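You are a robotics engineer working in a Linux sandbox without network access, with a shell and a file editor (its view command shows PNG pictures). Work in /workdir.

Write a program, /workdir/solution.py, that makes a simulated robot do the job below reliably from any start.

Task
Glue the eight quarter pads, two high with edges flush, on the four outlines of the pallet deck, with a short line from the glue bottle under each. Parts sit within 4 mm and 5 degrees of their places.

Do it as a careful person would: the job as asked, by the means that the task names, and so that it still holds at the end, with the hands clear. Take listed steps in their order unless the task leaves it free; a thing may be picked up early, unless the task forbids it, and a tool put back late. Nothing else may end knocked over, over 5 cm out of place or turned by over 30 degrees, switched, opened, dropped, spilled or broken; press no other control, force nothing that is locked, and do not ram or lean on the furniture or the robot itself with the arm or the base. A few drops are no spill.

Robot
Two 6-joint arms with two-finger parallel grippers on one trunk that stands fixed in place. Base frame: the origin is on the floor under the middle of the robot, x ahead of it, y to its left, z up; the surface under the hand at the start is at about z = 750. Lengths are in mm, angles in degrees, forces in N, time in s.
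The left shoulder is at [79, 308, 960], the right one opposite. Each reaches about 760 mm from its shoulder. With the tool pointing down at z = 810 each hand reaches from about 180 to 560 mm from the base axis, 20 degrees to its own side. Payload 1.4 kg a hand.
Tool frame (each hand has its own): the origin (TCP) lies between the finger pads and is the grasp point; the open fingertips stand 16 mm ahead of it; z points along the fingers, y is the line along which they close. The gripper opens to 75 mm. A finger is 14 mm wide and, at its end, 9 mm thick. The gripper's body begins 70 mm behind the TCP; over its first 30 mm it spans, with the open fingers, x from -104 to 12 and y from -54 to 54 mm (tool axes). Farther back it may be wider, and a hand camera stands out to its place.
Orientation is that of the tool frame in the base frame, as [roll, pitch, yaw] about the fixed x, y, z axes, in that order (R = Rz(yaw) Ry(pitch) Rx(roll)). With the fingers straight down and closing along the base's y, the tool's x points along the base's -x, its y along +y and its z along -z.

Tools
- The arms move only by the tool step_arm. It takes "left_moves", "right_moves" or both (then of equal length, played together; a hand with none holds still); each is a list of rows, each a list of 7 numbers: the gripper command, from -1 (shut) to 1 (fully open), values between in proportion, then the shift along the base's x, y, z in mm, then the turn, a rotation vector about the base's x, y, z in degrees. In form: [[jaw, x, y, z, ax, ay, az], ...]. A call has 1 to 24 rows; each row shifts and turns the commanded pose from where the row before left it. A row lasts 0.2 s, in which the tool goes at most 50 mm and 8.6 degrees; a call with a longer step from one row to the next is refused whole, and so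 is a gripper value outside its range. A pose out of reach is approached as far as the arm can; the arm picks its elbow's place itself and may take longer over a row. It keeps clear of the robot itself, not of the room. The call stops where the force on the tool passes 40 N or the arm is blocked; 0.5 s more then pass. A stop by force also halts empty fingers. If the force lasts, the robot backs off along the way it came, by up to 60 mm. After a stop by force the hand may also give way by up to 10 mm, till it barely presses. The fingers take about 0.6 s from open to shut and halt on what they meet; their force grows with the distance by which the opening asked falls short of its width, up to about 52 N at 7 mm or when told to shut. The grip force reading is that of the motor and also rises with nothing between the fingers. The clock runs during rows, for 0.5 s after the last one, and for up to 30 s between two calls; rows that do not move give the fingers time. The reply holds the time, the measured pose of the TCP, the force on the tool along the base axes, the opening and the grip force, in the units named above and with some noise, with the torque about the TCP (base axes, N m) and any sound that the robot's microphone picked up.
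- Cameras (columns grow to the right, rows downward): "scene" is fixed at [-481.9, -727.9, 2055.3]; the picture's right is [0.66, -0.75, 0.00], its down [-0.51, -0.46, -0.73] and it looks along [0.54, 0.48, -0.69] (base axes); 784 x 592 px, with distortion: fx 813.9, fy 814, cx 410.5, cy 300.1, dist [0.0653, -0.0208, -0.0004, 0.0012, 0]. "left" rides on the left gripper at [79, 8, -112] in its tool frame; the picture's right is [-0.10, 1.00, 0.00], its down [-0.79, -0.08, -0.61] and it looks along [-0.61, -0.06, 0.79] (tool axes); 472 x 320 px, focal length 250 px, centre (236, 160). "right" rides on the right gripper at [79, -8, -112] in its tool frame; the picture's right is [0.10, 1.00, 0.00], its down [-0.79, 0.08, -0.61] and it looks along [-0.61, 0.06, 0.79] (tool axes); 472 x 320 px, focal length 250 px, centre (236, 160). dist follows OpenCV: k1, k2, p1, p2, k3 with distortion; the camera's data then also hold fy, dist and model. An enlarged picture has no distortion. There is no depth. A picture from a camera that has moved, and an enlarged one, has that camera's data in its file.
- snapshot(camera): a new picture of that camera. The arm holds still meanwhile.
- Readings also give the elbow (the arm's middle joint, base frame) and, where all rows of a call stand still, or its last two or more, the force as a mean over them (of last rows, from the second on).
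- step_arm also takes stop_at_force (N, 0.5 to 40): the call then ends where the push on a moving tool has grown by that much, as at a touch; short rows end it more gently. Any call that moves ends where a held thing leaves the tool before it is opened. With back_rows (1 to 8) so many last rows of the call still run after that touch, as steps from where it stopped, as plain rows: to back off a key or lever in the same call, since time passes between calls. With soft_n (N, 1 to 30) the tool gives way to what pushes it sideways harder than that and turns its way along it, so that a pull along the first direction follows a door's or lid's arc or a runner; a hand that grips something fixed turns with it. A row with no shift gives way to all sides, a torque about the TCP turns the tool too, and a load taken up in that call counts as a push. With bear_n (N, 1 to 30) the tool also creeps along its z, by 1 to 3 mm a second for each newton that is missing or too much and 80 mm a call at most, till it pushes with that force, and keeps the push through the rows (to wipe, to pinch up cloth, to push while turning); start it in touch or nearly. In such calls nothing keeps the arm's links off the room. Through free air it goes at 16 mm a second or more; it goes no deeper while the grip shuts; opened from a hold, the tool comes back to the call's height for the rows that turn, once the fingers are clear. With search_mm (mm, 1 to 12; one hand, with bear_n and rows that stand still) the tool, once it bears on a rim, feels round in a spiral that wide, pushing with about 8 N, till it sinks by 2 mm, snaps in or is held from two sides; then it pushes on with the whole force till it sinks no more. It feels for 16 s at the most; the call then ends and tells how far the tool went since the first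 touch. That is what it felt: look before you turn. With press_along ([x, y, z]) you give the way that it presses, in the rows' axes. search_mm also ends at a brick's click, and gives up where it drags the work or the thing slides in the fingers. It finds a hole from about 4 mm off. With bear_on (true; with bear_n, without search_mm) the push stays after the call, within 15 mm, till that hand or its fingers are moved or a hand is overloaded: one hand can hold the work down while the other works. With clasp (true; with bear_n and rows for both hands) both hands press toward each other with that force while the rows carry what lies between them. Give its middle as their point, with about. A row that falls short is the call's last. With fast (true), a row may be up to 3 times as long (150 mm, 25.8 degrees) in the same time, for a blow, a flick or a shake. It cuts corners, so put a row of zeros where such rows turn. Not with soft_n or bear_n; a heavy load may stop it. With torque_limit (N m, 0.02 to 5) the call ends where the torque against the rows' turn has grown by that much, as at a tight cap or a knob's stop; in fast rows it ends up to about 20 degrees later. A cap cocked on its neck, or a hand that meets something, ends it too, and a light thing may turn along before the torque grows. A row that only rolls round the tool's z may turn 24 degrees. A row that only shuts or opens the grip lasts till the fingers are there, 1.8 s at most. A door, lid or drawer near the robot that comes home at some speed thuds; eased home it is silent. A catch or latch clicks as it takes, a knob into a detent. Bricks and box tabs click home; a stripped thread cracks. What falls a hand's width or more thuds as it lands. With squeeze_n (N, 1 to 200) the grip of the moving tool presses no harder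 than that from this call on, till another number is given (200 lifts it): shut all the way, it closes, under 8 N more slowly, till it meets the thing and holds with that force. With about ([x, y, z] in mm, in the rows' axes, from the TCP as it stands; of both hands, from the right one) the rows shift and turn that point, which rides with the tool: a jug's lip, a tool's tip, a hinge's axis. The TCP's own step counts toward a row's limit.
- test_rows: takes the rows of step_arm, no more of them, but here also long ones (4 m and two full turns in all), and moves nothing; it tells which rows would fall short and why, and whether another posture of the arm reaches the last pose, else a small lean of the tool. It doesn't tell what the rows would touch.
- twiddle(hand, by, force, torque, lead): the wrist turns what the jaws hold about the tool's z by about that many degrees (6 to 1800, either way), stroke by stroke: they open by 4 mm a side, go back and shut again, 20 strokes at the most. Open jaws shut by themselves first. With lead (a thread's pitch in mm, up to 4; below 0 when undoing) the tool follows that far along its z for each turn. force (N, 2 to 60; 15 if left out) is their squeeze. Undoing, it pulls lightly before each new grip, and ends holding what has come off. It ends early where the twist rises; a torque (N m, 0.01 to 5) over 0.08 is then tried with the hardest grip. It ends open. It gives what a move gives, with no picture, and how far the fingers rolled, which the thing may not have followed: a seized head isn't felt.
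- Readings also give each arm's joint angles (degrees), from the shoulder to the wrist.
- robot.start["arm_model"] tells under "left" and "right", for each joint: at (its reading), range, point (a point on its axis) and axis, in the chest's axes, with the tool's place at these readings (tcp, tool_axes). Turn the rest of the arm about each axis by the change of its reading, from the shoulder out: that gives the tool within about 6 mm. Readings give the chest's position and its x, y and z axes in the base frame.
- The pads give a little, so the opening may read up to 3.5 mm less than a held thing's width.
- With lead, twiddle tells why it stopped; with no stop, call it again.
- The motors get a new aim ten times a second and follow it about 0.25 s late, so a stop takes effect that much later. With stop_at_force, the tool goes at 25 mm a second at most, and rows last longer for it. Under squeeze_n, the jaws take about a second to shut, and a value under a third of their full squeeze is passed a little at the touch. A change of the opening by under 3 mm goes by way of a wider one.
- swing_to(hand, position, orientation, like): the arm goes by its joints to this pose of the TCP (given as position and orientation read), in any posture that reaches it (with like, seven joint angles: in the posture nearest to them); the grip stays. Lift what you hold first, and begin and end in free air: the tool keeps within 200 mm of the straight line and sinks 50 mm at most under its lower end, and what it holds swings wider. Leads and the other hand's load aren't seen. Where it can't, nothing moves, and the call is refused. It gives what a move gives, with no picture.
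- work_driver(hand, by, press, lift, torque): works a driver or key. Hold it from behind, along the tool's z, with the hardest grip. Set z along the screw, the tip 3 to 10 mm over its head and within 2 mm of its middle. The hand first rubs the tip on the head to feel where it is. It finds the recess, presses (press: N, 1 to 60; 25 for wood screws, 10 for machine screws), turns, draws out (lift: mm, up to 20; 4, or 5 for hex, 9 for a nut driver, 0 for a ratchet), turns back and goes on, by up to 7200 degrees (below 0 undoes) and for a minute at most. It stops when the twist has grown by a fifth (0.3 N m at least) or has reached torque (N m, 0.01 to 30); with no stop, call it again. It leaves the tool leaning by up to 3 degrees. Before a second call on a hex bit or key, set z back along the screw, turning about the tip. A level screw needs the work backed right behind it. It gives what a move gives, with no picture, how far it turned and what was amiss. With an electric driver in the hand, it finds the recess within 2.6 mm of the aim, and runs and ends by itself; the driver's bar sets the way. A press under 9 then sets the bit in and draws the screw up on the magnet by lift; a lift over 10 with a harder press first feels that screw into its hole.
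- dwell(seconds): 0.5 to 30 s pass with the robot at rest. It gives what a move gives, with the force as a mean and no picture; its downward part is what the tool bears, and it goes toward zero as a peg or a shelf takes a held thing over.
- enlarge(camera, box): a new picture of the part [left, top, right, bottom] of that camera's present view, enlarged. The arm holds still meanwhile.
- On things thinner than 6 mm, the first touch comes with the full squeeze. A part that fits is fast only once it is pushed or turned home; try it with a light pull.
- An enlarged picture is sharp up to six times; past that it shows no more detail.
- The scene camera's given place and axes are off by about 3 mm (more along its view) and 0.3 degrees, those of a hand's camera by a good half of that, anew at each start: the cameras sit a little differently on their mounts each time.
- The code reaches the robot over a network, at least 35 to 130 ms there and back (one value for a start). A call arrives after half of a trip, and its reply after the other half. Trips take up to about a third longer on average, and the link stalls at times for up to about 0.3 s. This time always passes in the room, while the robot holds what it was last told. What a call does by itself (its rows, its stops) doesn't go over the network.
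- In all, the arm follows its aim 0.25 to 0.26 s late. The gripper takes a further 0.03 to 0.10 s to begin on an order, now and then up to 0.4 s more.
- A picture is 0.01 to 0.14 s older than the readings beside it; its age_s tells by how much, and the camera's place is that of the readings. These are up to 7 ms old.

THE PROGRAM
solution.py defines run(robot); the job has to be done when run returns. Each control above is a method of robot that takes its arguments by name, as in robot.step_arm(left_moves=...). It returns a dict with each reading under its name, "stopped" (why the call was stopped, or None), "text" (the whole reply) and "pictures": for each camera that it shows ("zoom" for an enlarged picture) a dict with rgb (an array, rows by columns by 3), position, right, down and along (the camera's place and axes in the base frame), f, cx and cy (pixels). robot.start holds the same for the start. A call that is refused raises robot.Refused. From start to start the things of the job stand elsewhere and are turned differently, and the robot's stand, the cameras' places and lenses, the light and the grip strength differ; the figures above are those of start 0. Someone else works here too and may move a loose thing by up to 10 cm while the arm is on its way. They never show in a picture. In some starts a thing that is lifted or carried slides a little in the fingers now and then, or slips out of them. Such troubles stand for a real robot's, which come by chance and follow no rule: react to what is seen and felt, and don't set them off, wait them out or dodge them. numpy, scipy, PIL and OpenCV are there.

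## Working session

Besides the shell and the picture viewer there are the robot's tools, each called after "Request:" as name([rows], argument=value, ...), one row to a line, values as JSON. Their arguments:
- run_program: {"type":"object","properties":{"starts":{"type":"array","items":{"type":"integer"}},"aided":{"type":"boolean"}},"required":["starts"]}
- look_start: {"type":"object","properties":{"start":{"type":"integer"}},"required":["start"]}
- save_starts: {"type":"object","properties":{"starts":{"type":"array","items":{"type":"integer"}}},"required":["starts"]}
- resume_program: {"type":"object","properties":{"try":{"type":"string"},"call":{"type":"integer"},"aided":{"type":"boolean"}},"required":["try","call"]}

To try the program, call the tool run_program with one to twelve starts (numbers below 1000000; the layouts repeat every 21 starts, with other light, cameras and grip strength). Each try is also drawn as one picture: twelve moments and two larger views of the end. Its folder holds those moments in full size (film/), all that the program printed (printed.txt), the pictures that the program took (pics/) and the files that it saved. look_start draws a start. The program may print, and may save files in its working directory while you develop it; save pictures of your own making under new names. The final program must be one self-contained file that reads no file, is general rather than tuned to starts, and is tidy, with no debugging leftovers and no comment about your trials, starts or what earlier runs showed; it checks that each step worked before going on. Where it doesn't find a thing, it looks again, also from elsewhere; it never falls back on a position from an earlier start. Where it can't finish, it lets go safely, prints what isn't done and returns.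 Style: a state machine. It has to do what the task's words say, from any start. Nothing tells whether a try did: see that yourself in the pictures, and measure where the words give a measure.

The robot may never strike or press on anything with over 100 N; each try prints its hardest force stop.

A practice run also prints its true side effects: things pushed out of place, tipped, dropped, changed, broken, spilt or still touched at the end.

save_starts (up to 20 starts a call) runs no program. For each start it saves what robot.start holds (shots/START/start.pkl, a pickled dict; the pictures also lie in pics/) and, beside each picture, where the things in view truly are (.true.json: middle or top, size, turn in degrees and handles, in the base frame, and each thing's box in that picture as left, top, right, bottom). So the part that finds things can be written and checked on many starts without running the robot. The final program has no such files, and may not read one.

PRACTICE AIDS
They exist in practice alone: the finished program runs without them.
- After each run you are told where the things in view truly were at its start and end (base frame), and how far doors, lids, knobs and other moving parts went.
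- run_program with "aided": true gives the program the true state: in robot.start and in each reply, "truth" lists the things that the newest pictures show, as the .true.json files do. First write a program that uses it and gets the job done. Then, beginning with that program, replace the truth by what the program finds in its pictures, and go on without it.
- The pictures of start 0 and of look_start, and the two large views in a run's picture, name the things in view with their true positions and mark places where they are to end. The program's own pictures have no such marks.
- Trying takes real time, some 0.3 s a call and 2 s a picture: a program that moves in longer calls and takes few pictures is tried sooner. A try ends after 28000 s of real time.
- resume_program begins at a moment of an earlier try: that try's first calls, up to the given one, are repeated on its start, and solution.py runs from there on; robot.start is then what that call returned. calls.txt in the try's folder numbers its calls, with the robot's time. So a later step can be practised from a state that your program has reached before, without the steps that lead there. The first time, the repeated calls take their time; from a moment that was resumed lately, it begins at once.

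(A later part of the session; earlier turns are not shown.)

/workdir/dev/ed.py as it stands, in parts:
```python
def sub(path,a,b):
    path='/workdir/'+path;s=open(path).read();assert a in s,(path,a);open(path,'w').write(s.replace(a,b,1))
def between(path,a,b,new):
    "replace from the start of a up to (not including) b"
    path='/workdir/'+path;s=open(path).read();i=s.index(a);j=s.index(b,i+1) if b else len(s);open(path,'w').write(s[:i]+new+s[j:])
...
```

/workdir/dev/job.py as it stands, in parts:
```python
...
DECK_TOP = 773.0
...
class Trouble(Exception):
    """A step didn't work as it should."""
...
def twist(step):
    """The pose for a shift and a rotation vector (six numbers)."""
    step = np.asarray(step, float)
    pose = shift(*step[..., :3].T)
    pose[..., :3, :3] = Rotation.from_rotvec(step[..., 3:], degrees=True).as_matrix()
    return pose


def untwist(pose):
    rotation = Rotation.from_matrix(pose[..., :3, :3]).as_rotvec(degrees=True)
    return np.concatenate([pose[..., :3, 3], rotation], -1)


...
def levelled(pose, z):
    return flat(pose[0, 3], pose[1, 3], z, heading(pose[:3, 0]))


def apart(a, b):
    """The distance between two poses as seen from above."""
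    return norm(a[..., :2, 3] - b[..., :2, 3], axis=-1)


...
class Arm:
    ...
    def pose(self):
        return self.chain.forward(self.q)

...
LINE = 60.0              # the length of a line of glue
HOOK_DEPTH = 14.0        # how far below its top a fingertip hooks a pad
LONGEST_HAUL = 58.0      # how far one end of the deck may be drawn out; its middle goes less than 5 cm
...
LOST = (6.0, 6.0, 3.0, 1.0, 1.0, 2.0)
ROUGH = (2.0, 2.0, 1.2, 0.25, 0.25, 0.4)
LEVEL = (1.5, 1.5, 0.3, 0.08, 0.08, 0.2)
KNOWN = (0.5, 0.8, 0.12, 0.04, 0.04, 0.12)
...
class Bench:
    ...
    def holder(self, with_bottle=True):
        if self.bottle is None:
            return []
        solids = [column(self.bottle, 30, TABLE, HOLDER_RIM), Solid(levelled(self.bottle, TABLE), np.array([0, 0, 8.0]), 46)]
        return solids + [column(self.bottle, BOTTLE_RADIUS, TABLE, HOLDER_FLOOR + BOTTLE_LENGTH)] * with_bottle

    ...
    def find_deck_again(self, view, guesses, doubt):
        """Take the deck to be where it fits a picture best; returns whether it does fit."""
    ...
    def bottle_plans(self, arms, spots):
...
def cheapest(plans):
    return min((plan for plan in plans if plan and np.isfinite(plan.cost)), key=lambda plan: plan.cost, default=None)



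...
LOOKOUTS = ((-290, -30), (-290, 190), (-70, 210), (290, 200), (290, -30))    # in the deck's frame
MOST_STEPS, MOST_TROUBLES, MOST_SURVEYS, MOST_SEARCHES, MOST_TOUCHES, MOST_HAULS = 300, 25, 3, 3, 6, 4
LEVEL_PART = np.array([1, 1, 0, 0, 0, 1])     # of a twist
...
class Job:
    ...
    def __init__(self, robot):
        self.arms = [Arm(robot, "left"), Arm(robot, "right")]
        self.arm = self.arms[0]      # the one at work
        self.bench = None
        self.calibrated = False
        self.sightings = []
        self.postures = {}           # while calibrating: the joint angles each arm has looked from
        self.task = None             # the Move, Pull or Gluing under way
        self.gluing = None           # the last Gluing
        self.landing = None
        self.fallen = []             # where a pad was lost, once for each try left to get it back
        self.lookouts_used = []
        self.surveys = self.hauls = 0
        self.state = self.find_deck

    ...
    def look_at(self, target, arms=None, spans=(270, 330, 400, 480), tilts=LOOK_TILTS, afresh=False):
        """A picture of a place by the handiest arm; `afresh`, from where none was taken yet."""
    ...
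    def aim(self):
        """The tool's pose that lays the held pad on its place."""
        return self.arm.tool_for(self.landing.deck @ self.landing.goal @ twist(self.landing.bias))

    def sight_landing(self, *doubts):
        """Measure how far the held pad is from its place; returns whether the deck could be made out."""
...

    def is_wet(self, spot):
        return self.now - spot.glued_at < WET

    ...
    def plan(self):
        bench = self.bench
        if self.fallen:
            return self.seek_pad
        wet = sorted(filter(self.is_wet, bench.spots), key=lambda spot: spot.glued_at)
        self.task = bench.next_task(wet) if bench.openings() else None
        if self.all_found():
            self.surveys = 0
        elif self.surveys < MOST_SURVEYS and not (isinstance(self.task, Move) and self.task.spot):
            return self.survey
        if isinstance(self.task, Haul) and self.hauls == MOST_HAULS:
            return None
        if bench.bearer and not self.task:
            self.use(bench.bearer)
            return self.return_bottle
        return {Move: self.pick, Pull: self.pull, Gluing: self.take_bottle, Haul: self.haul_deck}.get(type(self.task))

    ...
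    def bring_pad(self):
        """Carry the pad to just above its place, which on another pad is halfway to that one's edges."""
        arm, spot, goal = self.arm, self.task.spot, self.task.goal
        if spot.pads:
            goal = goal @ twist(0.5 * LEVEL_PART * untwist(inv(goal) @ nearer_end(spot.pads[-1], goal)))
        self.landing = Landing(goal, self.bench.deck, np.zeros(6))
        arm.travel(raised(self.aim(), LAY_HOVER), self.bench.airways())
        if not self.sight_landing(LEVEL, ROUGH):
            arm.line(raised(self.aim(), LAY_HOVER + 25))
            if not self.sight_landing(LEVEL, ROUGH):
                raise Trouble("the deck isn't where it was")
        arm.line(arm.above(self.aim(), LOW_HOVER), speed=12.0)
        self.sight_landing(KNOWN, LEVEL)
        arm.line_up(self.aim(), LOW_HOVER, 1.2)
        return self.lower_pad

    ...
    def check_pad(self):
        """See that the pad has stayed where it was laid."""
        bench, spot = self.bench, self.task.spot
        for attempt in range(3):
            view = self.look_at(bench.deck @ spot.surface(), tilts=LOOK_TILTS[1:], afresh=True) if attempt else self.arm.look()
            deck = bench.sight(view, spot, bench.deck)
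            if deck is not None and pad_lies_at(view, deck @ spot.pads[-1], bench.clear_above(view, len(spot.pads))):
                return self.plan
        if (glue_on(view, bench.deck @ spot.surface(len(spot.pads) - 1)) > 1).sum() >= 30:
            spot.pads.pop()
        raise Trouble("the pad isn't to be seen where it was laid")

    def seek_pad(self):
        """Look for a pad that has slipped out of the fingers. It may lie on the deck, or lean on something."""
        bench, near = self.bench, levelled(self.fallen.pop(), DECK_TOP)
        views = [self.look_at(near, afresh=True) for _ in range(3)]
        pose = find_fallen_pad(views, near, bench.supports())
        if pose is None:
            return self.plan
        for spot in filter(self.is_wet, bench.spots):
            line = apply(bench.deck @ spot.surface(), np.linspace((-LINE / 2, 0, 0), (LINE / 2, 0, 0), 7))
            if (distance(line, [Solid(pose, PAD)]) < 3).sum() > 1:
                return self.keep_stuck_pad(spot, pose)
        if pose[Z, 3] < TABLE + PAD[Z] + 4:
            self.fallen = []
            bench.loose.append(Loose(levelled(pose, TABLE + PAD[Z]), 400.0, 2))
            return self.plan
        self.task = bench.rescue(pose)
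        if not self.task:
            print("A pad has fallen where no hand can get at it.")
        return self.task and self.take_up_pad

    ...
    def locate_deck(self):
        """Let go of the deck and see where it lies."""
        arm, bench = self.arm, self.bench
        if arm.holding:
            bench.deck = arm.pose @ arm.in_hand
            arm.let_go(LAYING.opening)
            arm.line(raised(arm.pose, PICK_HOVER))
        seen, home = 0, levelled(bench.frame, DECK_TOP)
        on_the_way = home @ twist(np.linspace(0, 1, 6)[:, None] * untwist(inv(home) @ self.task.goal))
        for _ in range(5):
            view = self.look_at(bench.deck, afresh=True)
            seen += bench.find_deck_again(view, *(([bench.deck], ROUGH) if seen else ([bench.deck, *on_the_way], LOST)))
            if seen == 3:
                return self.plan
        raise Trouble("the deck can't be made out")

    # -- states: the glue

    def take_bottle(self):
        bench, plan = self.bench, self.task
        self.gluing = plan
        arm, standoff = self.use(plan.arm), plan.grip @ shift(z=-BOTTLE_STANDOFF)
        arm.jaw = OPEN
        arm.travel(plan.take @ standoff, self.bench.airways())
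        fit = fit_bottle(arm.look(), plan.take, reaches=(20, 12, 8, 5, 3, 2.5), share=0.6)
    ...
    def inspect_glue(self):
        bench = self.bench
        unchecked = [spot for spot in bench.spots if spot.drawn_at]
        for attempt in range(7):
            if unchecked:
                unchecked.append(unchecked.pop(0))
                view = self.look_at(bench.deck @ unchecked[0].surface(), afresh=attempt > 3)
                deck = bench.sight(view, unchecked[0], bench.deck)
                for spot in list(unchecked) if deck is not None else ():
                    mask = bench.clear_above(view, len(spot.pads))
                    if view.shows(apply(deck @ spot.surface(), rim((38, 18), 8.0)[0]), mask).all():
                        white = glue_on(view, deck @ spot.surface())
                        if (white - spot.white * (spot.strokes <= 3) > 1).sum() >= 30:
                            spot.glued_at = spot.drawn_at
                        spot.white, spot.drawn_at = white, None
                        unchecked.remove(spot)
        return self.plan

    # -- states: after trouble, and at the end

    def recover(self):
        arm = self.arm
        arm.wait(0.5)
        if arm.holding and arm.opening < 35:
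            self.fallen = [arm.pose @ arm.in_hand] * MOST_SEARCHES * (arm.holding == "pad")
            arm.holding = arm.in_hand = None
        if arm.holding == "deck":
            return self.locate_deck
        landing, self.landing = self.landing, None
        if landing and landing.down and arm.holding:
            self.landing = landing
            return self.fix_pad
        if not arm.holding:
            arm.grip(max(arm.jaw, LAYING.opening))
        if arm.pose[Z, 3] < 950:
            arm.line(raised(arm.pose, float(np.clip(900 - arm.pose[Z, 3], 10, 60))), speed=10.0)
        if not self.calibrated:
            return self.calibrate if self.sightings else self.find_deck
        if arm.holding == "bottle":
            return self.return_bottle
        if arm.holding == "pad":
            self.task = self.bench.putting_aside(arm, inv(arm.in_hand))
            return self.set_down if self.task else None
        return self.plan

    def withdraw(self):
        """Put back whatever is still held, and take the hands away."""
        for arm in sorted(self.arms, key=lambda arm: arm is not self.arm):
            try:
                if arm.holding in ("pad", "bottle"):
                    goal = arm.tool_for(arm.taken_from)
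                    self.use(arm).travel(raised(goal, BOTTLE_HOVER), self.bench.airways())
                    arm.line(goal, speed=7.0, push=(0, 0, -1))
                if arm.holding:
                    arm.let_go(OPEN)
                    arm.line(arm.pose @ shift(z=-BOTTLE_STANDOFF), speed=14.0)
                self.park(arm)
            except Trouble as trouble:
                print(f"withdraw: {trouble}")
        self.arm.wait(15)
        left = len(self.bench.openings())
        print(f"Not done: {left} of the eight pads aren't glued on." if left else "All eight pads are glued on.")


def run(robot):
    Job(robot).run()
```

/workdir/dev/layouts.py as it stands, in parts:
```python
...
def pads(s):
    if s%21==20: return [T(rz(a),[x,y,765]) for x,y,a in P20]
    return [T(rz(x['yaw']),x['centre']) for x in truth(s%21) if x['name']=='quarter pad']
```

```bash
cd /workdir; cat src/20_vision.py | sed -n 1,451p
```

```text
# ---------------------------------------------------------------------------------------- vision

# Points on the edges of a model, with the way along each edge, the way out, and what it looks like.
Edges = namedtuple("Edges", "points along outward respond")
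Fit = namedtuple("Fit", "pose shown found information")


def camera_pose(picture):
    pose = shift(*picture["position"])
    pose[:3, :3] = np.array([picture["right"], picture["down"], picture["along"]]).T
    return pose


def shape_of(solid):
    """Points all over the box round a solid."""
    return apply(solid.pose, combinations(*[np.linspace(-1, 1, 7)] * 3).T * (solid.half + [solid.radius, solid.radius, 0]))


class View:
    """A picture, the pose of its camera, and the part of it that the robot's own hand leaves free."""

    def __init__(self, picture, camera, body, fingers):
        self.rgb = np.asarray(picture["rgb"], np.float32)
        self.smooth = cv2.GaussianBlur(self.rgb, (0, 0), 0.7)
        self.camera, self.eye = camera, camera[:3, 3]
        self.focal = np.array([picture["f"], picture.get("fy", picture["f"])])
        self.centre = np.array([picture["cx"], picture["cy"]]) - 0.5
        self.dist = picture.get("dist", np.zeros(5))
        self.frame = np.zeros(self.rgb.shape[:2], np.uint8)
        self.frame[3:-3, 3:-3] = 1
        self.beyond_body = self.without(body, self.frame)
        self.free = self.without(fingers, self.beyond_body)

    def pixels(self, points):
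        local = (points - self.eye) @ self.camera[:3, :3]
        ray = np.clip(local[..., :2] / np.maximum(local[..., 2:], 1.0), -3, 3)
        u, v = ray[..., 0], ray[..., 1]
        k1, k2, p1, p2, k3 = self.dist
        r = np.minimum(u * u + v * v, 0.6)
        gain = 1 + r * (k1 + r * (k2 + r * k3))
        bent = np.stack([u * gain + 2 * p1 * u * v + p2 * (r + 2 * u * u),
                         v * gain + 2 * p2 * u * v + p1 * (r + 2 * v * v)], -1)
        return bent * self.focal + self.centre

    def without(self, shapes, mask=None, margin=2):
        """The free part of the picture, less these convex shapes (each a set of points) and a margin."""
        mask = (self.free if mask is None else mask).copy()
        for shape in shapes:
            ahead = shape[(shape - self.eye) @ self.camera[:3, 2] > 0]
            if len(ahead):
                outline = cv2.convexHull(np.round(self.pixels(ahead)).astype(np.int32))
                cv2.fillConvexPoly(mask, outline, 0)
                cv2.polylines(mask, [outline], True, 0, 2 * margin + 1)
        return mask

    def sample(self, image, pixels):
        grid = pixels.reshape(-1, pixels.shape[-2], 2).astype(np.float32)
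        return cv2.remap(image, grid, None, cv2.INTER_LINEAR).reshape(pixels.shape[:-1] + image.shape[2:])

    def shows(self, points, mask=None):
        return self.sample(self.free if mask is None else mask, self.pixels(points)) > 0

    def cardboard(self):
        """From -1 to 1 for each pixel: how much it looks like a lit cardboard top."""
        rgb = cv2.GaussianBlur(self.rgb, (0, 0), 0.8)
        amount = orange(rgb)
        tinted = amount > 0.35 * rgb[..., 0] + 5
        bright = np.percentile(amount[tinted], 92) if tinted.any() else 255.0
        return (np.clip((amount / bright - 0.35) * 5, 0, 1) * tinted * 2 - 1).astype(np.float32)

    def textures(self):
        """From 0 to 1 for each pixel: how much it looks like smooth cardboard, and like a pad's open side."""
        red = self.smooth[..., 0] + 10
        contrast = cv2.GaussianBlur(cv2.morphologyEx(np.log(red), cv2.MORPH_GRADIENT, np.ones((3, 3))), (0, 0), 1.5)
        rough = np.clip((contrast - 0.05) / 0.12, 0, 1)
        tinted = np.clip((orange(self.smooth) / red - 0.15) / 0.15, 0, 1) * self.free
        return tinted * (1 - rough), cv2.dilate(tinted, np.ones((5, 5))) * np.maximum(rough, -0.5 * self.cardboard())


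def orange(rgb):
    return rgb[..., 0] - rgb[..., 2]


# Each of the next five rates every place along colour profiles that cross an edge outwards
# (two samples a pixel); zero means "not here".

def printed_line(profiles):
    level = np.log(profiles[..., 0] + 5)
    dip = np.minimum(level[:, :-12], level[:, 12:]) - level[:, 6:-6]
    tinted = orange(profiles) > 0.3 * profiles[..., 0] + 5
    return dip * (dip > 0.03) * tinted[:, :-12] * tinted[:, 12:]


def cardboard_edge(profiles):
    amount = orange(profiles)
    inside = amount[:, 3:-9]
    drop = inside - amount[:, 9:-3]
    sharp = (drop > 0.13 * inside + 3) & (amount[:, :-12] > 0.55 * amount.max(1, keepdims=True))
    sharp &= amount[:, :-12] > 0.3 * profiles[:, :-12, 0] + 5
    passed = np.cumsum((np.cumsum(sharp, 1) > 0) & ~sharp, 1) > 0
    return drop * (sharp & ~passed)


def cardboard_end(profiles):
    amount = orange(profiles)
    drop = amount[:, 4:-8] - amount[:, 8:-4]
    return drop * (drop > 0.12 * amount[:, 4:-8] + 2.5)


def faint_edge(profiles):
    level = np.log(profiles + 8)
    step = norm(level[:, 8:-4] - level[:, 4:-8], axis=-1)
    return np.sqrt(step) * (step > 0.05)


def label_edge(profiles):
    level = profiles.mean(-1)
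    rise = level[:, 9:-3] - level[:, 3:-9]
    return rise * (rise > 0.2 * level[:, 3:-9] + 4) / (level[:, :-12] + 30)


def measure(view, pose, edges, reach):
    """For the edges found within `reach` pixels: how far off they lie, and how a twist moves them."""
    at = view.pixels(apply(pose, edges.points))
    along = view.pixels(apply(pose, edges.points + 0.1 * edges.along)) - at
    along /= norm(along, axis=1, keepdims=True) + 1e-9
    across = along[:, ::-1] * [1, -1]
    out = view.pixels(apply(pose, edges.points + 0.1 * edges.outward)) - at
    across *= np.sign((across * out).sum(1, keepdims=True))
    steps = np.arange(-reach - 3, reach + 3.1, 0.5)
    grid = at[:, None] + steps[:, None] * across[:, None]
    profiles = sum(view.sample(view.rgb, grid + k * along[:, None]) for k in (-1.5, 0, 1.5)) / 3
    response = edges.respond(cv2.GaussianBlur(profiles, (7, 1), 1.2))
    steps = steps[6:-6]
    peak = (response * np.exp(-0.5 * (steps / reach) ** 2)).argmax(1)
    near = response * (np.abs(np.arange(len(steps)) - peak[:, None]) <= 4)
    weight = np.maximum(near - 0.5 * near.max(1, keepdims=True), 0)
    found = (weight.sum(1) > 0) & (peak > 0) & (peak < len(steps) - 1)
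    offset = (weight * steps).sum(1) / (weight.sum(1) + 1e-9)
    moved = view.pixels(apply(pose @ twist(np.eye(6) * 0.01), edges.points))
    slope = ((moved - at) * across).sum(-1).T / 0.01
    return offset[found], slope[found]


def track(view, pose, model, spread, reaches=(8, 5, 3, 2.5)):
    """Fit a model to the picture. `model(pose)` lists its edges in view; `spread` is the doubt
    about the given pose, for the shift along and the turn about its own axes."""
    prior = np.diag(1 / (np.asarray(spread, float) + 1e-4) ** 2)
    state = np.zeros(6)
    for reach in reaches:
        now = pose @ twist(state)
        groups = [edges for edges in model(now) if len(edges.points)]
        if not groups:
            return Fit(pose, 0, 0, prior)
        offset, slope = (np.concatenate(part) for part in zip(*[measure(view, now, e, reach) for e in groups]))
        step, scale = np.zeros(6), float(reach)
        for _ in range(6):
            weight = 1 / (1 + ((offset - slope @ step) / scale) ** 2) ** 2
            information = slope.T @ (slope * weight[:, None]) + prior
            step = np.linalg.solve(information, slope.T @ (offset * weight) - prior @ state)
            scale = max(0.7 * scale, reach / 3)
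        state += step
    found = int((np.abs(offset - slope @ step) < 1.0).sum())
    return Fit(pose @ twist(state), sum(len(edges.points) for edges in groups), found, information)


def flat_edges(view, pose, points, normals, respond, mask):
    keep = view.shows(apply(pose, points), mask)
    return Edges(points[keep], np.cross([0, 0, 1.0], normals[keep]), normals[keep], respond)


def outline_edges(view, frame, place, mask=None):
    """The printed outline round `place`, which is given in `frame`."""
    points, normals = rim(OUTLINE, 4.0, 3.0)
    return flat_edges(view, frame, apply(place, points), normals, printed_line, mask)


def foot_edges(view, frame, place, mask):
    """The outer edge of an outline, which is all that shows of it round a laid pad."""
    points, normals = rim(np.add(OUTLINE, 1.3), 4.0, 3.0)
    return flat_edges(view, frame, apply(place, points), -normals, cardboard_edge, mask)


def top_edges(view, frame, pad=np.eye(4), mask=None):
    """The edges of the top of a pad, whose pose is given in `frame`."""
    points, normals = rim(PAD, 4.0, 3.0)
    return flat_edges(view, frame, apply(pad @ shift(z=PAD[Z]), points), normals @ pad[:3, :3].T, cardboard_edge, mask)


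def by_contrast(view, frame, edges):
    """Split the edges of a top into strong ones, over a side face in view, and those that may be faint."""
    points, along, outward, _ = edges
    towards = apply(inv(frame), [view.eye]) - points
    strong = (towards * outward).sum(1) > 0.12 * norm(towards, axis=1)
    return [Edges(points[strong] - [0, 0, LINER / 2], along[strong], outward[strong], cardboard_edge),
            Edges(points[~strong], along[~strong], outward[~strong], faint_edge)]


def rectangles(view, evidence, plane, area, half, cell, least):
    """Rectangles in an area of a level plane that the evidence (an image, -1 to 1) fills, best first."""
    xs, ys = (np.arange(low - 60, high + 60, cell) for low, high in area)
    points = apply(plane, np.stack(np.broadcast_arrays(xs, ys[:, None], 0.0), -1))
    steep = view.eye[Z] - plane[Z, 3] > 0.25 * norm(points - view.eye, axis=-1)
    plan = (view.sample(evidence, view.pixels(points)) * steep).astype(np.float32)
    size = int(norm(half[:2]) / cell) + 5
    u, v = np.meshgrid(*[np.arange(-size, size + 1) * cell] * 2)
    angles = np.arange(0, 180, 10.0)
    scores = []
    for angle in np.radians(angles):
        beyond = np.maximum(np.abs(u * np.cos(angle) + v * np.sin(angle)) - half[X],
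                            np.abs(v * np.cos(angle) - u * np.sin(angle)) - half[Y])
        inside, round_it = beyond < 0, (beyond > 0.5 * cell) & (beyond < 3 * cell)
        pattern = inside / inside.sum() - 0.6 * round_it / round_it.sum()
        scores.append(cv2.filter2D(plan, -1, pattern.astype(np.float32), borderType=cv2.BORDER_CONSTANT))
    best, which = np.max(scores, 0), np.argmax(scores, 0)
    found = []
    while best.max() > least and len(found) < 14:
        row, col = np.unravel_index(best.argmax(), best.shape)
        found.append(plane @ flat(xs[col], ys[row], 0.0, angles[which[row, col]]))
        best[np.hypot(xs - xs[col], ys[:, None] - ys[row]) < 1.7 * half[Y]] = -1
    return found


def fit_deck(view, guess):
    """The bare deck near a rough guess, by its four outlines; None if they aren't there."""
    def model(pose):
        return [outline_edges(view, pose, shift(x, y)) for x, y in OUTLINES]

    starts = [guess @ shift(x, y) for x, y in ((0, 0), (12, 0), (-12, 0), (0, 12), (0, -12))]
    fits = [track(view, start, model, (30, 30, 20, 4, 4, 6), (12, 12, 8, 5, 3, 2.5)) for start in starts]
    fit = max(fits, key=lambda fit: fit.found)
    return fit if fit.found > max(110, 0.5 * fit.shown) else None


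def deck_candidates(view):
    """Large cardboard rectangles within the robot's reach, with their y axes away from it."""
    found = rectangles(view, view.cardboard() * view.free, shift(z=DECK_TOP), ((0, 750), (-750, 750)), DECK + 8, 7.0, 0.3)
    found = [pose for pose in found if norm(pose[:2, 3]) < 720][:3]
    return [pose if pose[:2, 1] @ pose[:2, 3] > 0 else pose @ turn(Z, 180.0) for pose in found]


def fit_pad(view, guess, spread=(15, 15, 2, 0.3, 0.3, 15), reaches=(8, 5, 3, 2.5), mask=None, least=42):
    """A loose pad near a guess; None unless most of its top's edges are found."""
    fit = track(view, guess, lambda pose: [top_edges(view, pose, mask=mask)], spread, reaches)
    if fit.found < max(least, 0.7 * fit.shown):
        return None
    points, normals = rim(PAD, 10.0, 6.0)
    towards = apply(inv(fit.pose), [view.eye]) - points
    facing = (towards * normals).sum(1) > 0.2 * norm(towards, axis=1)
    top = view.sample(view.rgb, view.pixels(apply(fit.pose, points - 8 * normals + [0, 0, PAD[Z]])))[:, 0]
    sides = view.sample(view.rgb, view.pixels(apply(fit.pose, points)))[facing, 0]
    return fit if len(sides) == 0 or np.median(sides) < 0.75 * np.median(top) else None


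def agreement(view, edges, poses, gap):
    """For each pose, how well the picture shows cardboard that ends at these edges (0 to 1),
    going by the colours `gap` pixels to either side."""
    at = view.pixels(apply(poses, edges.points))
    along = view.pixels(apply(poses, edges.points + edges.along)) - at
    across = along[..., ::-1] * [gap, -gap] / (norm(along, axis=-1, keepdims=True) + 1e-9)
    out = view.pixels(apply(poses[0], edges.points + edges.outward)) - at[0]
    across *= np.sign((out * across[0]).sum(-1, keepdims=True))
    inside, outside = view.sample(view.smooth, at - across), view.sample(view.smooth, at + across)
    tinted = np.clip((orange(inside) / (inside[..., 0] + 8) - 0.25) / 0.15, 0, 1)
    return (tinted * np.tanh(norm(np.log((outside + 8) / (inside + 8)), axis=-1) / 0.5)).mean(1)


def search(rate, guess, spread):
    """Find a thing far from a guess, by trying many poses and closing in on the best of them.
    `rate(poses, gap)` scores poses, with a leeway of so many pixels."""
    random, spread = np.random.default_rng(0), np.asarray(spread, float)
    best = np.zeros((1, 6))
    for scatter, gap in ((1.0, 6.0), (0.35, 4.5), (0.2, 3.0), (0.12, 2.0), (0.07, 1.5), (0.04, 1.5)):
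        states = best[random.integers(len(best), size=1500)] + scatter * spread * random.normal(size=(1500, 6))
        states[:len(best)] = best
        scores = rate(guess @ twist(states), gap)
        order = np.argsort(0.004 * ((states / (spread + 1e-6)) ** 2).sum(1) - scores)[:40]
        best = states[order]
    return guess @ twist(best[0]), scores[order[0]]


def held_edges(view, pose):
    """The edges of a held pad: those of its top and, where its near end shows, of both liners there."""
    points, along, outward, _ = top_edges(view, pose, mask=view.beyond_body)
    if apply(inv(pose), [view.eye])[0, X] < -PAD[X]:
        points[outward[:, X] < 0, Z] -= LINER
    if apply(inv(pose), [view.eye])[0, X] < -PAD[X] - 10:
        low = np.linspace(-PAD, PAD * [-1, 1, -1], 22)[1:-1]
        low = low[view.shows(apply(pose, low), view.frame)]
        points, along, outward = map(np.vstack, ((points, low), (along, 0 * low + [0, 1, 0]), (outward, 0 * low + [0, 0, -1])))
    return Edges(points, along, outward, cardboard_end)


def fit_held_pad(view, guess):
    """The pad between the fingers: where it should be, unless the picture clearly shows that it has slid."""
    def fit_within(spread):
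        pose, score = search(partial(agreement, view, held_edges(view, guess)), guess, spread)
        return track(view, pose, lambda pose: [held_edges(view, pose)], (1.5, 0.5, 1.5, 0.3, 1.0, 0.3), (3, 2.5, 2)), score

    (fit, score), (slid, slid_score) = fit_within((2.5, 1.5, 2.5, 0.4, 0.7, 0.5)), fit_within((3.0, 1.5, 6.0, 0.4, 6.0, 0.5))
    if slid_score > score + 0.06 and slid.found >= fit.found:
        fit, score = slid, slid_score
    return fit if score > 0.5 and fit.found >= 0.4 * fit.shown else None


def follow_slide(view, pose):
    """The pose of a held pad: the given one, unless the picture shows that it has slid down."""
    slides = np.r_[0, -3:20:0.5]
    scores = agreement(view, held_edges(view, pose), pose @ shift(z=-slides), 1.0)
    slide = slides[scores.argmax()]
    if slide <= 1.5 or scores.max() < scores[np.abs(slides) <= 1].max() + 0.05:
        return pose
    return track(view, pose @ shift(z=-slide), lambda pose: [held_edges(view, pose)],
                 (1.0, 0.3, 1.0, 0.1, 0.6, 0.2), (3, 2.5, 2)).pose


def pad_has_gone(view, pose):
    """Whether the near end of a pad's top, right under the hand, is no longer where it was."""
    points, along, outward, respond = held_edges(view, pose)
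    near = outward[:, X] < 0
    if near.sum() < 6 or apply(inv(pose), [view.eye])[0, X] > -PAD[X] - 10:
        return False
    offsets, _ = measure(view, pose, Edges(points[near], along[near], outward[near], respond), 9)
    return (np.abs(offsets) < 7).sum() < 0.5 * near.sum()


def pad_lies_at(view, pose, mask):
    """Whether the edges of a pad's top show at this pose, where its dark sides set them off."""
    edges = by_contrast(view, pose, top_edges(view, pose, mask=mask))[0]
    return len(edges.points) >= 6 and (np.abs(measure(view, pose, edges, 7)[0]) < 4).sum() >= 0.5 * len(edges.points)


def find_fallen_pad(views, near, supports):
    """A pad that rests anyhow on the supports, by several pictures; None unless they clearly show one."""
    sides, normals = rim(PAD, 13.0, 6.0)
    edges = Edges(sides + PAD * [0, 0, 1], np.cross([0, 0, 1.0], normals), normals, None)
    top = combinations((-38, -13, 13, 38), (-15, 0, 15), [PAD[Z]]).T
    textures = [view.textures() for view in views]

    def gap(poses):
        return np.abs(distance(apply(poses, np.vstack([sides, top * [1.3, 1.7, -1], top[1::3] * [1, 1, 0]])), supports).min(-1))

    def rate(poses, leeway):
        scores = []
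        for view, (smooth, rough) in zip(views, textures):
            towards = apply(inv(poses), [view.eye]) - sides
            facing = np.clip((towards * normals).sum(-1) / norm(towards, axis=-1) - 0.1, 0, 0.5)
            scores.append(agreement(view, edges, poses, leeway)
                          + 0.4 * view.sample(smooth, view.pixels(apply(poses, top))).mean(-1)
                          + (facing * (4 * view.sample(rough, view.pixels(apply(poses, sides))) - 2)).mean(-1))
        return np.mean(scores, 0) - 0.04 * np.maximum(gap(poses) - 1.5 * leeway, 0)

    x, y, z, yaw = combinations(*[np.arange(-156, 157, 12)] * 2, (20, 38, 53, 68, 98), np.arange(0, 180, 15))
    poses = flat(near[X, 3] + x, near[Y, 3] + y, TABLE + z, yaw)
    poses = poses[gap(poses) < 14]
    scores, found = np.concatenate([rate(part, 7.0) for part in np.array_split(poses, 4)]), []
    for _ in range(6):
        best = poses[scores.argmax()]
        found.append(search(rate, best, (8, 8, 7, 12, 9, 7)))
        scores[likeness(poses, [best]) > 0.3] = -np.inf
    pose, score = max(found, key=lambda item: item[1])
    return pose if score > 0.95 else None


def glue_on(view, surface):
    """For each millimetre along a pad's place, how many across it are white."""
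    x, y = np.meshgrid(np.arange(-45.0, 46), np.arange(-22.0, 23))
    colour = view.sample(view.rgb, view.pixels(apply(surface, np.stack([x, y, 0 * x + 1], -1))))
    blue = colour[..., 2] / (colour[..., 0] + 1)
    return ((blue > np.median(blue) + 0.2) & (colour[..., 2] > 1.25 * np.median(colour[..., 2]))).sum(0)


def bottle_edges(view, pose, pivot=0.0):
    """The two ends of the bottle's black band and the bottle's sides, in a frame `pivot` above its tip."""
    eye = apply(inv(pose), [view.eye])[0]
    edge_on = np.degrees(np.arccos(BOTTLE_RADIUS / max(norm(eye[:2]), BOTTLE_RADIUS)))
    ends = combinations(np.linspace(-0.75, 0.75, 13) * edge_on, LABEL)
    sides = combinations((-edge_on, edge_on), np.r_[56:76:3, 82:126:5])
    groups = []
    for (angle, z), respond in ((ends, label_edge), (sides, faint_edge)):
        frames = flat(0.0, 0.0, z - pivot, heading(eye) + angle) @ shift(BOTTLE_RADIUS)
        frames = frames[view.shows(apply(pose, frames[:, :3, 3]))]
        radial, around, up, points = np.moveaxis(frames[:, :3], -1, 0)
        away = up * np.sign(points[:, Z:] + pivot - np.mean(LABEL))
        groups.append(Edges(points, around, away, respond) if respond is label_edge else Edges(points, up, radial, respond))
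    return groups


def shade(view, bottles, heights):
    """For each of these poses of the bottle, how light its near side is at those heights."""
    facing = bottles @ turn(Z, heading(apply(inv(bottles), [view.eye])[:, 0]))
    z, angle = combinations(heights, np.radians([-50, -17, 17, 50]))
    points = apply(facing, np.c_[BOTTLE_RADIUS * np.cos(angle), BOTTLE_RADIUS * np.sin(angle), z])
    return np.percentile(view.sample(view.rgb, view.pixels(points)).mean(-1), 40, axis=1)


def fit_bottle(view, guess, spread=(15, 15, 1.5, 0.3, 0.3, 0), reaches=(8, 5, 3, 2.5), share=0.7):
    fit = track(view, guess, lambda pose: bottle_edges(view, pose), spread, reaches)
    return fit if fit.found >= max(20, share * fit.shown) else None


def fit_held_bottle(view, guess):
    """The bottle between the fingers, where it should be or else slid and turned some way."""
    pivot = shift(z=BOTTLE_GRIP)
    hinge = inv(guess)[:3, :3] @ view.tool[:3, Y]
    fits = []
    for pitch in (0, -10, 10):
        poses = guess @ pivot @ twist([0, 0, 0, *pitch * hinge]) @ inv(pivot) @ shift(z=np.arange(-56.0, 12))
        body = np.min([shade(view, poses, [LABEL[0] - below]) for below in (2, 6, 10)], 0)
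        start = poses[np.argmax(body / (shade(view, poses, [LABEL[0] + 2, LABEL[0] + 5]) + 15))]
        fits.append(track(view, start @ pivot, lambda pose: bottle_edges(view, pose, BOTTLE_GRIP),
                          (4, 2, 4, 1.5, 5, 0), (12, 8, 5, 3, 2.5)))
        if fits[0].found >= max(30, 0.85 * fits[0].shown):
            break
    fit = max(fits, key=lambda fit: fit.found - 0.5 * fit.shown)
    return fit._replace(pose=fit.pose @ inv(pivot)) if fit.found >= max(20, 0.55 * fit.shown) else None


def find_bottle(view, frame):
    """The bottle, upright in its holder, anywhere on the bench; None if the picture doesn't show it."""
    x, y = combinations(*[np.arange(*span, 4.0) for span in BENCH])
    tips = apply(frame, np.c_[x, y, 0 * x + HOLDER_FLOOR - TABLE])
    caps = (tips + [0, 0, BOTTLE_LENGTH]).reshape(len(np.unique(x)), -1, 3)
    colour = view.sample(view.rgb, view.pixels(caps)).reshape(-1, 3)
    tips = tips[view.shows(caps).ravel() & (colour.min(1) > 0.7 * colour.max(1)) & (colour.min(1) > 110)]
    if not len(tips):
        return None
    poses = shift(*tips.T)
    band = np.maximum(shade(view, poses, [LABEL[0] + 5, LABEL[0] + 9]), shade(view, poses, [LABEL[1] - 5, LABEL[1] - 9]))
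    score = np.minimum(shade(view, poses, [LABEL[0] - 6]), shade(view, poses, [LABEL[1] + 6])) / (band + 15)
    for _ in range(3):
        best = poses[score.argmax()]
        fit = fit_bottle(view, best) if score.max() > 1.3 else None
        if fit and fit.shown > 45:
            return fit
        score[apart(poses, best) < 25] = 0
    return None


def find_pads(view, frame, deck, hidden=()):
    """The pads that lie flat on the bench, as far as the picture shows them beside the hidden shapes."""
    mask = view.without(hidden)
    evidence = view.cardboard() * view.without([shape_of(Solid(deck, DECK + [10, 12, -7]))], mask)
    found = []
    for top in rectangles(view, evidence, raised(frame, 2 * PAD[Z]), BENCH, PAD, 4.0, 0.65):
        fit = fit_pad(view, raised(top, -PAD[Z]), mask=mask)
        if fit and all(apart(fit.pose, other) > 45 for other in found):
            found.append(fit.pose)
    return found
```

```bash
cd /workdir; for s in 5 6; do echo == $s; grep -n -B8 -A40 "DROPPED" runs/050_start$s/trace.txt | awk 'NR<=400' | grep -n "" | sed -n 1,1p >/dev/null; grep -n "DROPPED\|trouble" runs/050_start$s/trace.txt | head -24 | cut -c1-170; done
```

```text
== 5
43: 303.7 #144   DROPPED pad [490. 136. 814.]
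44: 305.4 #145 !! trouble dropped by the harness
53: 356.8 #171   DROPPED pad [361. 311. 834.]
54: 360.2 #172 !! trouble dropped by the harness
61: 437.3 #198 !! trouble the fingers shut to 0 mm, not on the pad
92: 734.7 #319 !! trouble the left hand doesn't get to its place
103: 776.3 #345 !! trouble the left hand doesn't get to its place
115: 841.5 #382 !! trouble the left arm was stopped: stopped in row 3 (left hand): the force on the tool passed its limit at 40 N (the readings are from after the stop); 
146: 990.3 #460 !! trouble a pose is out of the right arm's reach
189:1195.0 #562 !! trouble the deck isn't where it was
191:1197.7 #564   DROPPED pad [363. 132. 870.]
192:1200.9 #565 !! trouble dropped by the harness
== 6
43: 303.6 #158   DROPPED pad [480.  72. 796.]
44: 305.1 #159 !! trouble dropped by the harness
53: 345.0 #185 !! trouble the deck isn't where it was
62: 378.5 #207 !! trouble the deck isn't where it was
71: 420.8 #231 !! trouble the deck isn't where it was
173:1093.8 #572 !! trouble a pose is out of the right arm's reach
388:2502.4 #1294 !! trouble the left arm was stopped: stopped in row 4 (left hand): the force on the tool passed its limit at 40 N (the readings are from after the stop);
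414:2661.3 #1380 !! trouble the right hand doesn't get to its place
513:3267.6 #1706 !! trouble a pose is out of the right arm's reach
667:4203.2 #2188 !! trouble the left arm was stopped: stopped in row 4 (left hand): the force on the tool passed its limit at 40 N (the readings are from after the stop);
```

```bash
cd /workdir; grep -l "left the tool" runs/*/calls.txt runs/*/printed.txt runs/*/trace.txt 2>/dev/null | head -30; grep -c SLID runs/04[0-9]_*/trace.txt 2>/dev/null | grep -v ":0" | head -30
```

```text
runs/021_start31/printed.txt
runs/028_start45/printed.txt
runs/028_start46/printed.txt
runs/044_start90/printed.txt
runs/021_start31/trace.txt
runs/028_start45/trace.txt
runs/028_start46/trace.txt
runs/041_start49/trace.txt:3
runs/041_start63/trace.txt:2
runs/041_start66/trace.txt:3
runs/041_start73/trace.txt:1
runs/041_start75/trace.txt:1
runs/042_start79/trace.txt:1
runs/042_start83/trace.txt:2
runs/042_start85/trace.txt:1
runs/042_start89/trace.txt:1
runs/045_start93/trace.txt:2
```

```bash
cd /workdir; sed -n 34,75p runs/050_start5/trace.txt | cut -c1-190; echo; sed -n 34,75p runs/050_start6/trace.txt | cut -c1-190; for r in 021_start31 028_start45 028_start46; do echo == $r; grep -B4 -A6 "left the tool" runs/$r/trace.txt | cut -c1-200; done; cat runs/044_start90/printed.txt
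```

```text
 272.7 #127 == fix_pad left
 286.6 #132 laid 0 [ 0.42  1.25 15.    0.    0.   -0.4 ]
 286.6 #132 == check_pad left
 286.6 #133   sight [-0.4  1.2 -0.5 -0.  -0.1 -0. ] 257 257 err 
 286.6 #133 == pick left [419. -46.] t10 b24 r0 y-0 -> 1 21
 298.4 #140 == gauge_pad left
 298.4 #141   hand [-0.76  0.08 -3.79 -0.28  0.09 -0.25] 52.2 (85, 92)
 298.4 #141 == bring_pad left
 302.1 #143   sight [ 0.6  1.1 -0.2  0.  -0.   0. ] 140 140 err [-1.07 -0.57 45.47 -0.19 -0.02  0.12]
 303.7 #144   DROPPED pad [490. 136. 814.]
 305.4 #145 !! trouble dropped by the harness
 305.4 #145 == recover left
 309.2 #147 == set_down left
 324.7 #154   short 0.0 3.0 row 1: the arm can't take that pose from this posture
 327.4 #157 == pick left [521. 480.] t-10 b-0 r0 y-0 -> 1 15
 335.1 #160 == pick left [308. 483.] t-0 b-0 r0 y-0 -> 2 0
 353.0 #169 == gauge_pad left
 353.0 #170   hand [-0.29 -0.03  0.29 -0.25  0.18 -0.21] 52.2 (81, 92)
 353.0 #170 == bring_pad left
 356.8 #171   DROPPED pad [361. 311. 834.]
 360.2 #172 !! trouble dropped by the harness
 360.2 #172 == recover left
 365.5 #175 == seek_pad left
 378.4 #182   fallen False [0.89 0.78 0.75 0.69 0.85 0.72]
 378.4 #182 == seek_pad left
 404.5 #189   fallen [-196.   55.   18.   20.   39.  173.] [1.05 1.11 0.85 0.99 0.98 1.19]
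 404.5 #189 == take_up_pad left
 437.3 #198 !! trouble the fingers shut to 0 mm, not on the pad
 437.3 #198 == recover left
 442.5 #201 == seek_pad left
 456.7 #208   fallen [-90. 100.  35.  -7.  30. 175.] [1.02 0.92 1.   0.79 0.77 1.08]
 456.7 #208 == take_up_pad left
 479.1 #212 == set_down left
 486.0 #214   RESYNC [ 0.2 -0.2  1.5  3.1 -1.5  5.4] [-0.   0.2 -0.7  0.3  0.4  0.2]
 497.4 #222 == survey right
 506.5 #223   RESYNC [-1.3 -1.8  4.5 -7.1 -0.8 -6.4] [-0.1  0.6 -1.3 -0.3  1.3 -1.5]
 519.5 #232   RESYNC [ 0.  -0.5  1.7 -0.6 -0.4 -0.7] [-0.8 -0.9  0.3 -1.2  0.4 -1.6]
 525.6 #236 pads [(513, -29, 5), (417, 465, 9), (341, -92, 4), (698, 12, 5), (322, 465, 2), (623, 603, 2)] bottle [607.19 136.62]
 525.6 #236 == survey left
 538.9 #237   RESYNC [ 0.1  0.7 -1.7  1.7 -2.1  0.6] [-0.1  0.3 -0.8 -0.7  0.1 -0.5]
 547.9 #242   RESYNC [-0.8  0.8 -1.5  2.3 -0.4 -0.7] [-0.2  0.3 -1.2 -0.2  0.7 -0.6]
 561.0 #249 pads [(513, -29, 7), (417, 465, 10), (341, -92, 5), (698, 12, 6), (623, 603, 3)] bottle [607.19 136.62]

 269.2 #140 == fix_pad left
 282.5 #145 laid 0 [ 0.36  0.58 15.    0.    0.    0.13]
 282.5 #145 == check_pad left
 282.5 #146   sight [-1.6  0.  -0.3 -0.1  0.1  0.1] 151 170 err 
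 282.5 #146 == pick left [282. -66.] t10 b-0 r0 y-0 -> 1 8
 297.4 #154 == gauge_pad left
 297.4 #155   hand [-0.69  0.07 -0.33  0.   -0.1  -0.13] 52.0 (91, 92)
 297.4 #155 == bring_pad left
 301.0 #157   sight [-0.5  1.1  0.2 -0.  -0.   0. ] 121 121 err [-3.63  1.54 46.1   0.65 -0.11  0.01]
 303.6 #158   DROPPED pad [480.  72. 796.]
 305.1 #159 !! trouble dropped by the harness
 305.1 #159 == recover left
 308.8 #161 == set_down left
 320.6 #169 == pick left [318. 440.] t-10 b-0 r0 y-0 -> 1 15
 338.4 #180 == gauge_pad left
 338.4 #181   hand [-1.53 -0.05 -1.89  0.04  0.54  0.03] 52.2 (63, 92)
 338.4 #181 == bring_pad left
 343.1 #183   sight None 31 153 err 
 345.0 #185   sight None 29 166 err 
 345.0 #185 !! trouble the deck isn't where it was
 345.0 #185 == recover left
 348.3 #187 == set_down left
 359.8 #194 == pick left [523. 431.] t-0 b12 r0 y-0 -> 1 25
 372.6 #202 == gauge_pad left
 372.6 #203   hand [-1.27  0.04 -5.06  0.23  0.81 -0.02] 51.9 (79, 92)
 372.6 #203 == bring_pad left
 376.7 #205   sight None 29 131 err 
 378.5 #207   sight None 33 136 err 
 378.5 #207 !! trouble the deck isn't where it was
 378.5 #207 == recover left
 381.9 #209 == set_down left
 395.4 #217 == pick right [ 438. -127.] t10 b-0 r0 y-0 -> 3 8
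 412.4 #226 == gauge_pad right
 412.4 #227   hand [-0.94 -0.66 -0.44  0.07  0.04  0.25] 52.2 (91, 92)
 412.4 #227 == bring_pad right
 418.9 #229   sight None 52 166 err 
 420.8 #231   sight None 53 154 err 
 420.8 #231 !! trouble the deck isn't where it was
 420.8 #231 == recover right
 424.3 #233 == set_down right
 435.4 #240 == take_bottle left
 452.5 #247   hand [ 2.6   0.09 -0.22 -0.19  0.82  0.17] 41.0 (33, 33)
== 021_start31
 385.1 #238   sight [-1.1  1.2  0.1 -0.1  0.2  0. ] 204 209 err 
 385.1 #238 laid 1 [ 0.51  0.39 15.    0.    0.   -0.46]
 385.1 #238 == take_bottle right
 394.8 #243   hand [ 1.16  0.12 -0.61 -0.13  0.18 -0.04] 40.6 (42, 46)
 398.3 #244 !! trouble the right arm was stopped: stopped in row 11 (right hand): the held thing left the tool; the commanded pose is now the measured one
 398.3 #244 == recover right
 400.8 #246 == take_bottle right
 408.6 #251   hand [ 1.17 -0.56  0.35  0.14 -0.31 -0.21] 40.3 (43, 46)
 411.4 #253   hand [ 2.23 -0.06  0.43  0.22 -0.2  -0.34] 40.3 (30, 30)
 411.4 #253 == draw_lines right
 414.3 #255   hand [ 2.14 -0.17  0.5   0.35 -0.5  -0.56] 40.3 (28, 30)
--
 609.8 #369   sight [-0.5  0.8  0.7  0.1 -0.1 -0. ] 207 209 err 
 609.8 #369   glue 58 749
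 609.8 #369 == take_bottle right
 617.2 #373   hand [-0.94 -1.22 -0.29 -0.18 -0.2  -0.11] 40.2 (42, 46)
 620.0 #374 !! trouble the right arm was stopped: stopped in row 11 (right hand): the held thing left the tool; the commanded pose is now the measured one
 620.0 #374 == recover right
 622.5 #376 == take_bottle right
 629.7 #381   hand [ 1.68 -0.08  0.96  0.   -0.01 -0.18] 40.5 (44, 46)
 632.5 #383   hand [ 2.52 -0.03  1.48  0.08  0.06 -0.31] 40.5 (30, 30)
 632.5 #383 == draw_lines right
 636.0 #385   hand [ 7.15 -0.04  4.2   0.04  0.55 -0.25] 40.5 (31, 32)
== 028_start45
 664.9 #325 pulled [629. 188. 766.  -0.  -0.  65.] True
 664.9 #325 == pick left [629. 188.] t0 b12 r15 y-0 -> [404. 394.] 113
 681.8 #335 == set_down left
 698.1 #343 == return_bottle right
 703.9 #344 !! trouble the right arm was stopped: stopped in row 24 (right hand): the held thing left the tool; the commanded pose is now the measured one
 703.9 #344 == recover right
 706.4 #346 == take_bottle left
 717.0 #349 !! trouble the bottle isn't where it was
 717.0 #349 == recover left
 721.0 #352 == survey left
 742.5 #365 pads [(496, 479, 8), (448, -254, 4), (372, -139, 4), (412, 402, 4)] bottle False
== 028_start46
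 282.2 #146 == pick left [ 86. 495.] t-10 b-20 r0 y-0 -> 2 36
 297.4 #154 == gauge_pad left
 297.4 #155   hand [-0.62 -0.52 -0.99  0.07  0.01  0.21] 52.2 (62, 66)
 297.4 #155 == lay left
 306.2 #157 !! trouble the left arm was stopped: stopped in row 8 (left hand): the held thing left the tool; the commanded pose is now the measured one
 306.2 #157 == recover left
 311.4 #160 == pick left [214. 756.] t10 b-0 r0 y-0 -> 3 8
 322.9 #167 == gauge_pad left
 322.9 #168   hand [-1.36 -0.27 -0.17  0.27  0.65 -0.12] 52.1 (73, 92)
 322.9 #168 == lay left
 327.3 #170   sight [-0.6 -0.3  0.1 -0.  -0.   0. ] 80 80 err [ 2.15  1.64 47.15 -0.12 -0.14  0.27]
pick: the right arm was stopped: stopped in row 6 (right hand): the held thing left the tool; the commanded pose is now the measured one
pick: the fingers don't get down
All eight pads are glued on.
```

```bash
cd /workdir/dev; cat ed.py; cat build.sh; cat > e.py <<'EOF'
from ed import *
sub(J,'''MOST_STEPS, MOST_TROUBLES, MOST_SURVEYS, MOST_SEARCHES, MOST_TOUCHES, MOST_HAULS = 300, 25, 3, 3, 6, 4''',
'''MOST_STEPS, MOST_TROUBLES, MOST_SURVEYS, MOST_SEARCHES, MOST_TOUCHES, MOST_HAULS = 300, 15, 3, 3, 6, 4''')
sub(J,'''        self.calibrated = False
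''','''        self.calibrated = False
        self.deck_in_doubt = False
''')
sub(J,'''        if self.fallen:
            return self.seek_pad
''','''        if self.deck_in_doubt:
            return self.locate_deck
        if self.fallen:
            return self.seek_pad
''')
sub(J,'''            if not self.sight_landing(LEVEL, ROUGH):
                raise Trouble("the deck isn't where it was")
''','''            if not self.sight_landing(LEVEL, ROUGH):
                self.deck_in_doubt = True
                raise Trouble("the deck isn't where it was")
''')
sub(J,'''            spot.pads.pop()
        raise Trouble''','''            spot.pads.pop()
        self.deck_in_doubt = deck is None
        raise Trouble''')
sub(J,'''        for spot in filter(self.is_wet, bench.spots):
            line =''','''        for spot in [spot for spot in bench.spots if spot.strokes]:
            line =''')
between(J,'''        seen, home = 0, levelled(bench.frame, DECK_TOP)''','''    # -- states: the glue''','''        seen, home = 0, levelled(bench.frame, DECK_TOP)
        goal = self.task.goal if isinstance(self.task, Haul) else bench.deck
        on_the_way = home @ twist(np.linspace(0, 1, 6)[:, None] * untwist(inv(home) @ goal))
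        for _ in range(8):
            view = self.look_at(bench.deck, afresh=True)
            seen += bench.find_deck_again(view, *(([bench.deck], ROUGH) if seen else ([bench.deck, *on_the_way], LOST)))
            if seen == 3:
                self.deck_in_doubt = False
                return self.plan
        print("The deck can't be made out any more.")
        return None

''')
sub(J,'''                        unchecked.remove(spot)
        return self.plan
''','''                        unchecked.remove(spot)
        self.deck_in_doubt = bool(unchecked)
        return self.plan
''')
sub(J,'''        landing, self.landing = self.landing, None
        if landing and landing.down and arm.holding:
            self.landing = landing
            return self.fix_pad
''','''        if self.landing and arm.holding and self.pad_is_down():
            return self.fix_pad
        self.landing = None
''')
sub(J,'''    def is_wet(self, spot):''','''    def pad_is_down(self):
        """Whether the held pad may rest on the glue, where lifting it would take the deck along."""
        if not self.landing.down and self.arm.pose[Z, 3] < self.aim()[Z, 3] + 35:
            self.sight_landing(KNOWN, LEVEL)
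            self.landing.down = self.landing.error[Z] < 2
        return self.landing.down

    def is_wet(self, spot):''')
sub(J,'''        print(f"Not done: {left} of the eight pads aren't glued on." if left else "All eight pads are glued on.")
''','''        print(f"Not done: {left} of the eight pads aren't glued on." if left else "All eight pads are glued on.")
        astray = sum(apart(pad, spot.place) > 4 for spot in self.bench.spots for pad in spot.pads)
        if astray:
            print(f"Not right: {astray} of the pads seem to sit more than 4 mm off.")
''')
sub(V,'slides = np.r_[0, -3:20:0.5]','slides = np.r_[0, -3:28:0.5]')
sub(P,'''        if self.bottle is None:
            return None
        return cheapest(plan for plan in self.bottle_plans(self.arms, spots) if plan.strokes)''','''        if self.bottle is None:
            return None
        spots = [spot for spot in spots if spot.strokes < MOST_STROKES]
        return cheapest(plan for plan in self.bottle_plans(self.arms, spots) if plan.strokes)''')
sub(P,'''HOOK_DEPTH = 14.0 ''','''MOST_STROKES = 6         # for one pad
HOOK_DEPTH = 14.0 ''')
EOF
PYTHONPATH=. python e.py && ./build.sh && python lint.py job.py; grep -n "def pick_efforts" -A9 ../src/40_plan.py
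```

```text
def sub(path,a,b):
    path='/workdir/'+path;s=open(path).read();assert a in s,(path,a);open(path,'w').write(s.replace(a,b,1))
def between(path,a,b,new):
    "replace from the start of a up to (not including) b"
    path='/workdir/'+path;s=open(path).read();i=s.index(a);j=s.index(b,i+1) if b else len(s);open(path,'w').write(s[:i]+new+s[j:])
B,V,A,P,J=['src/'+n for n in ('10_base.py','20_vision.py','30_arm.py','40_plan.py','50_job.py')]
#!/bin/bash
# build.sh: job.py from the parts; build.sh X.py: solution.py = job + dev wrapper X; build.sh final: pure
cd /workdir; cat src/[0-9]*.py > dev/job.py
if [ "$1" = final ]; then cp dev/job.py solution.py
elif [ -n "$1" ]; then cat dev/job.py dev/logwrap.py dev/$1 > solution.py; fi
unused masses in weight_moments
unused model in fit_deck
unused shares in paced
unused shares in line
unused pad in lay_costs
unused solids in lay_costs
unused solids in pick_efforts
unused busy in pick_efforts
unused layers in next_task
unused promised in next_task
unused spot in preparation
unused globals {'run'}
unknown attrs {'USUAL', 'pads', 'place'}
unused attrs {'__init__'}
291:    def pick_efforts(self, poses, but, layers, grips, bearer=None):
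292-        """For each arm, pose of the pad, end and grip, while `bearer` holds the bottle out of the way."""
293-        solids = self.solids(but, layers, with_bottle=not bearer) + [self.jig()]
294-        busy = np.full(poses.shape[:-2] + (len(ENDS), len(grips.poses)), np.inf)
295-        return np.array([busy if arm is bearer else grip_efforts(arm, poses, grips, PICK_HOVER, solids) for arm in self.arms])
296-
297-    def pick_costs(self, pad, layers, grips, extra=0.0, bearer=None):
298-        """For each arm, end and grip; inf where that is more than is dared."""
299-        costs = self.pick_efforts(pad.pose, pad, layers, grips, bearer) + extra
300-        costs += 25 * likeness(pad.pose @ ENDS[:, None] @ grips.poses, pad.tried)
```

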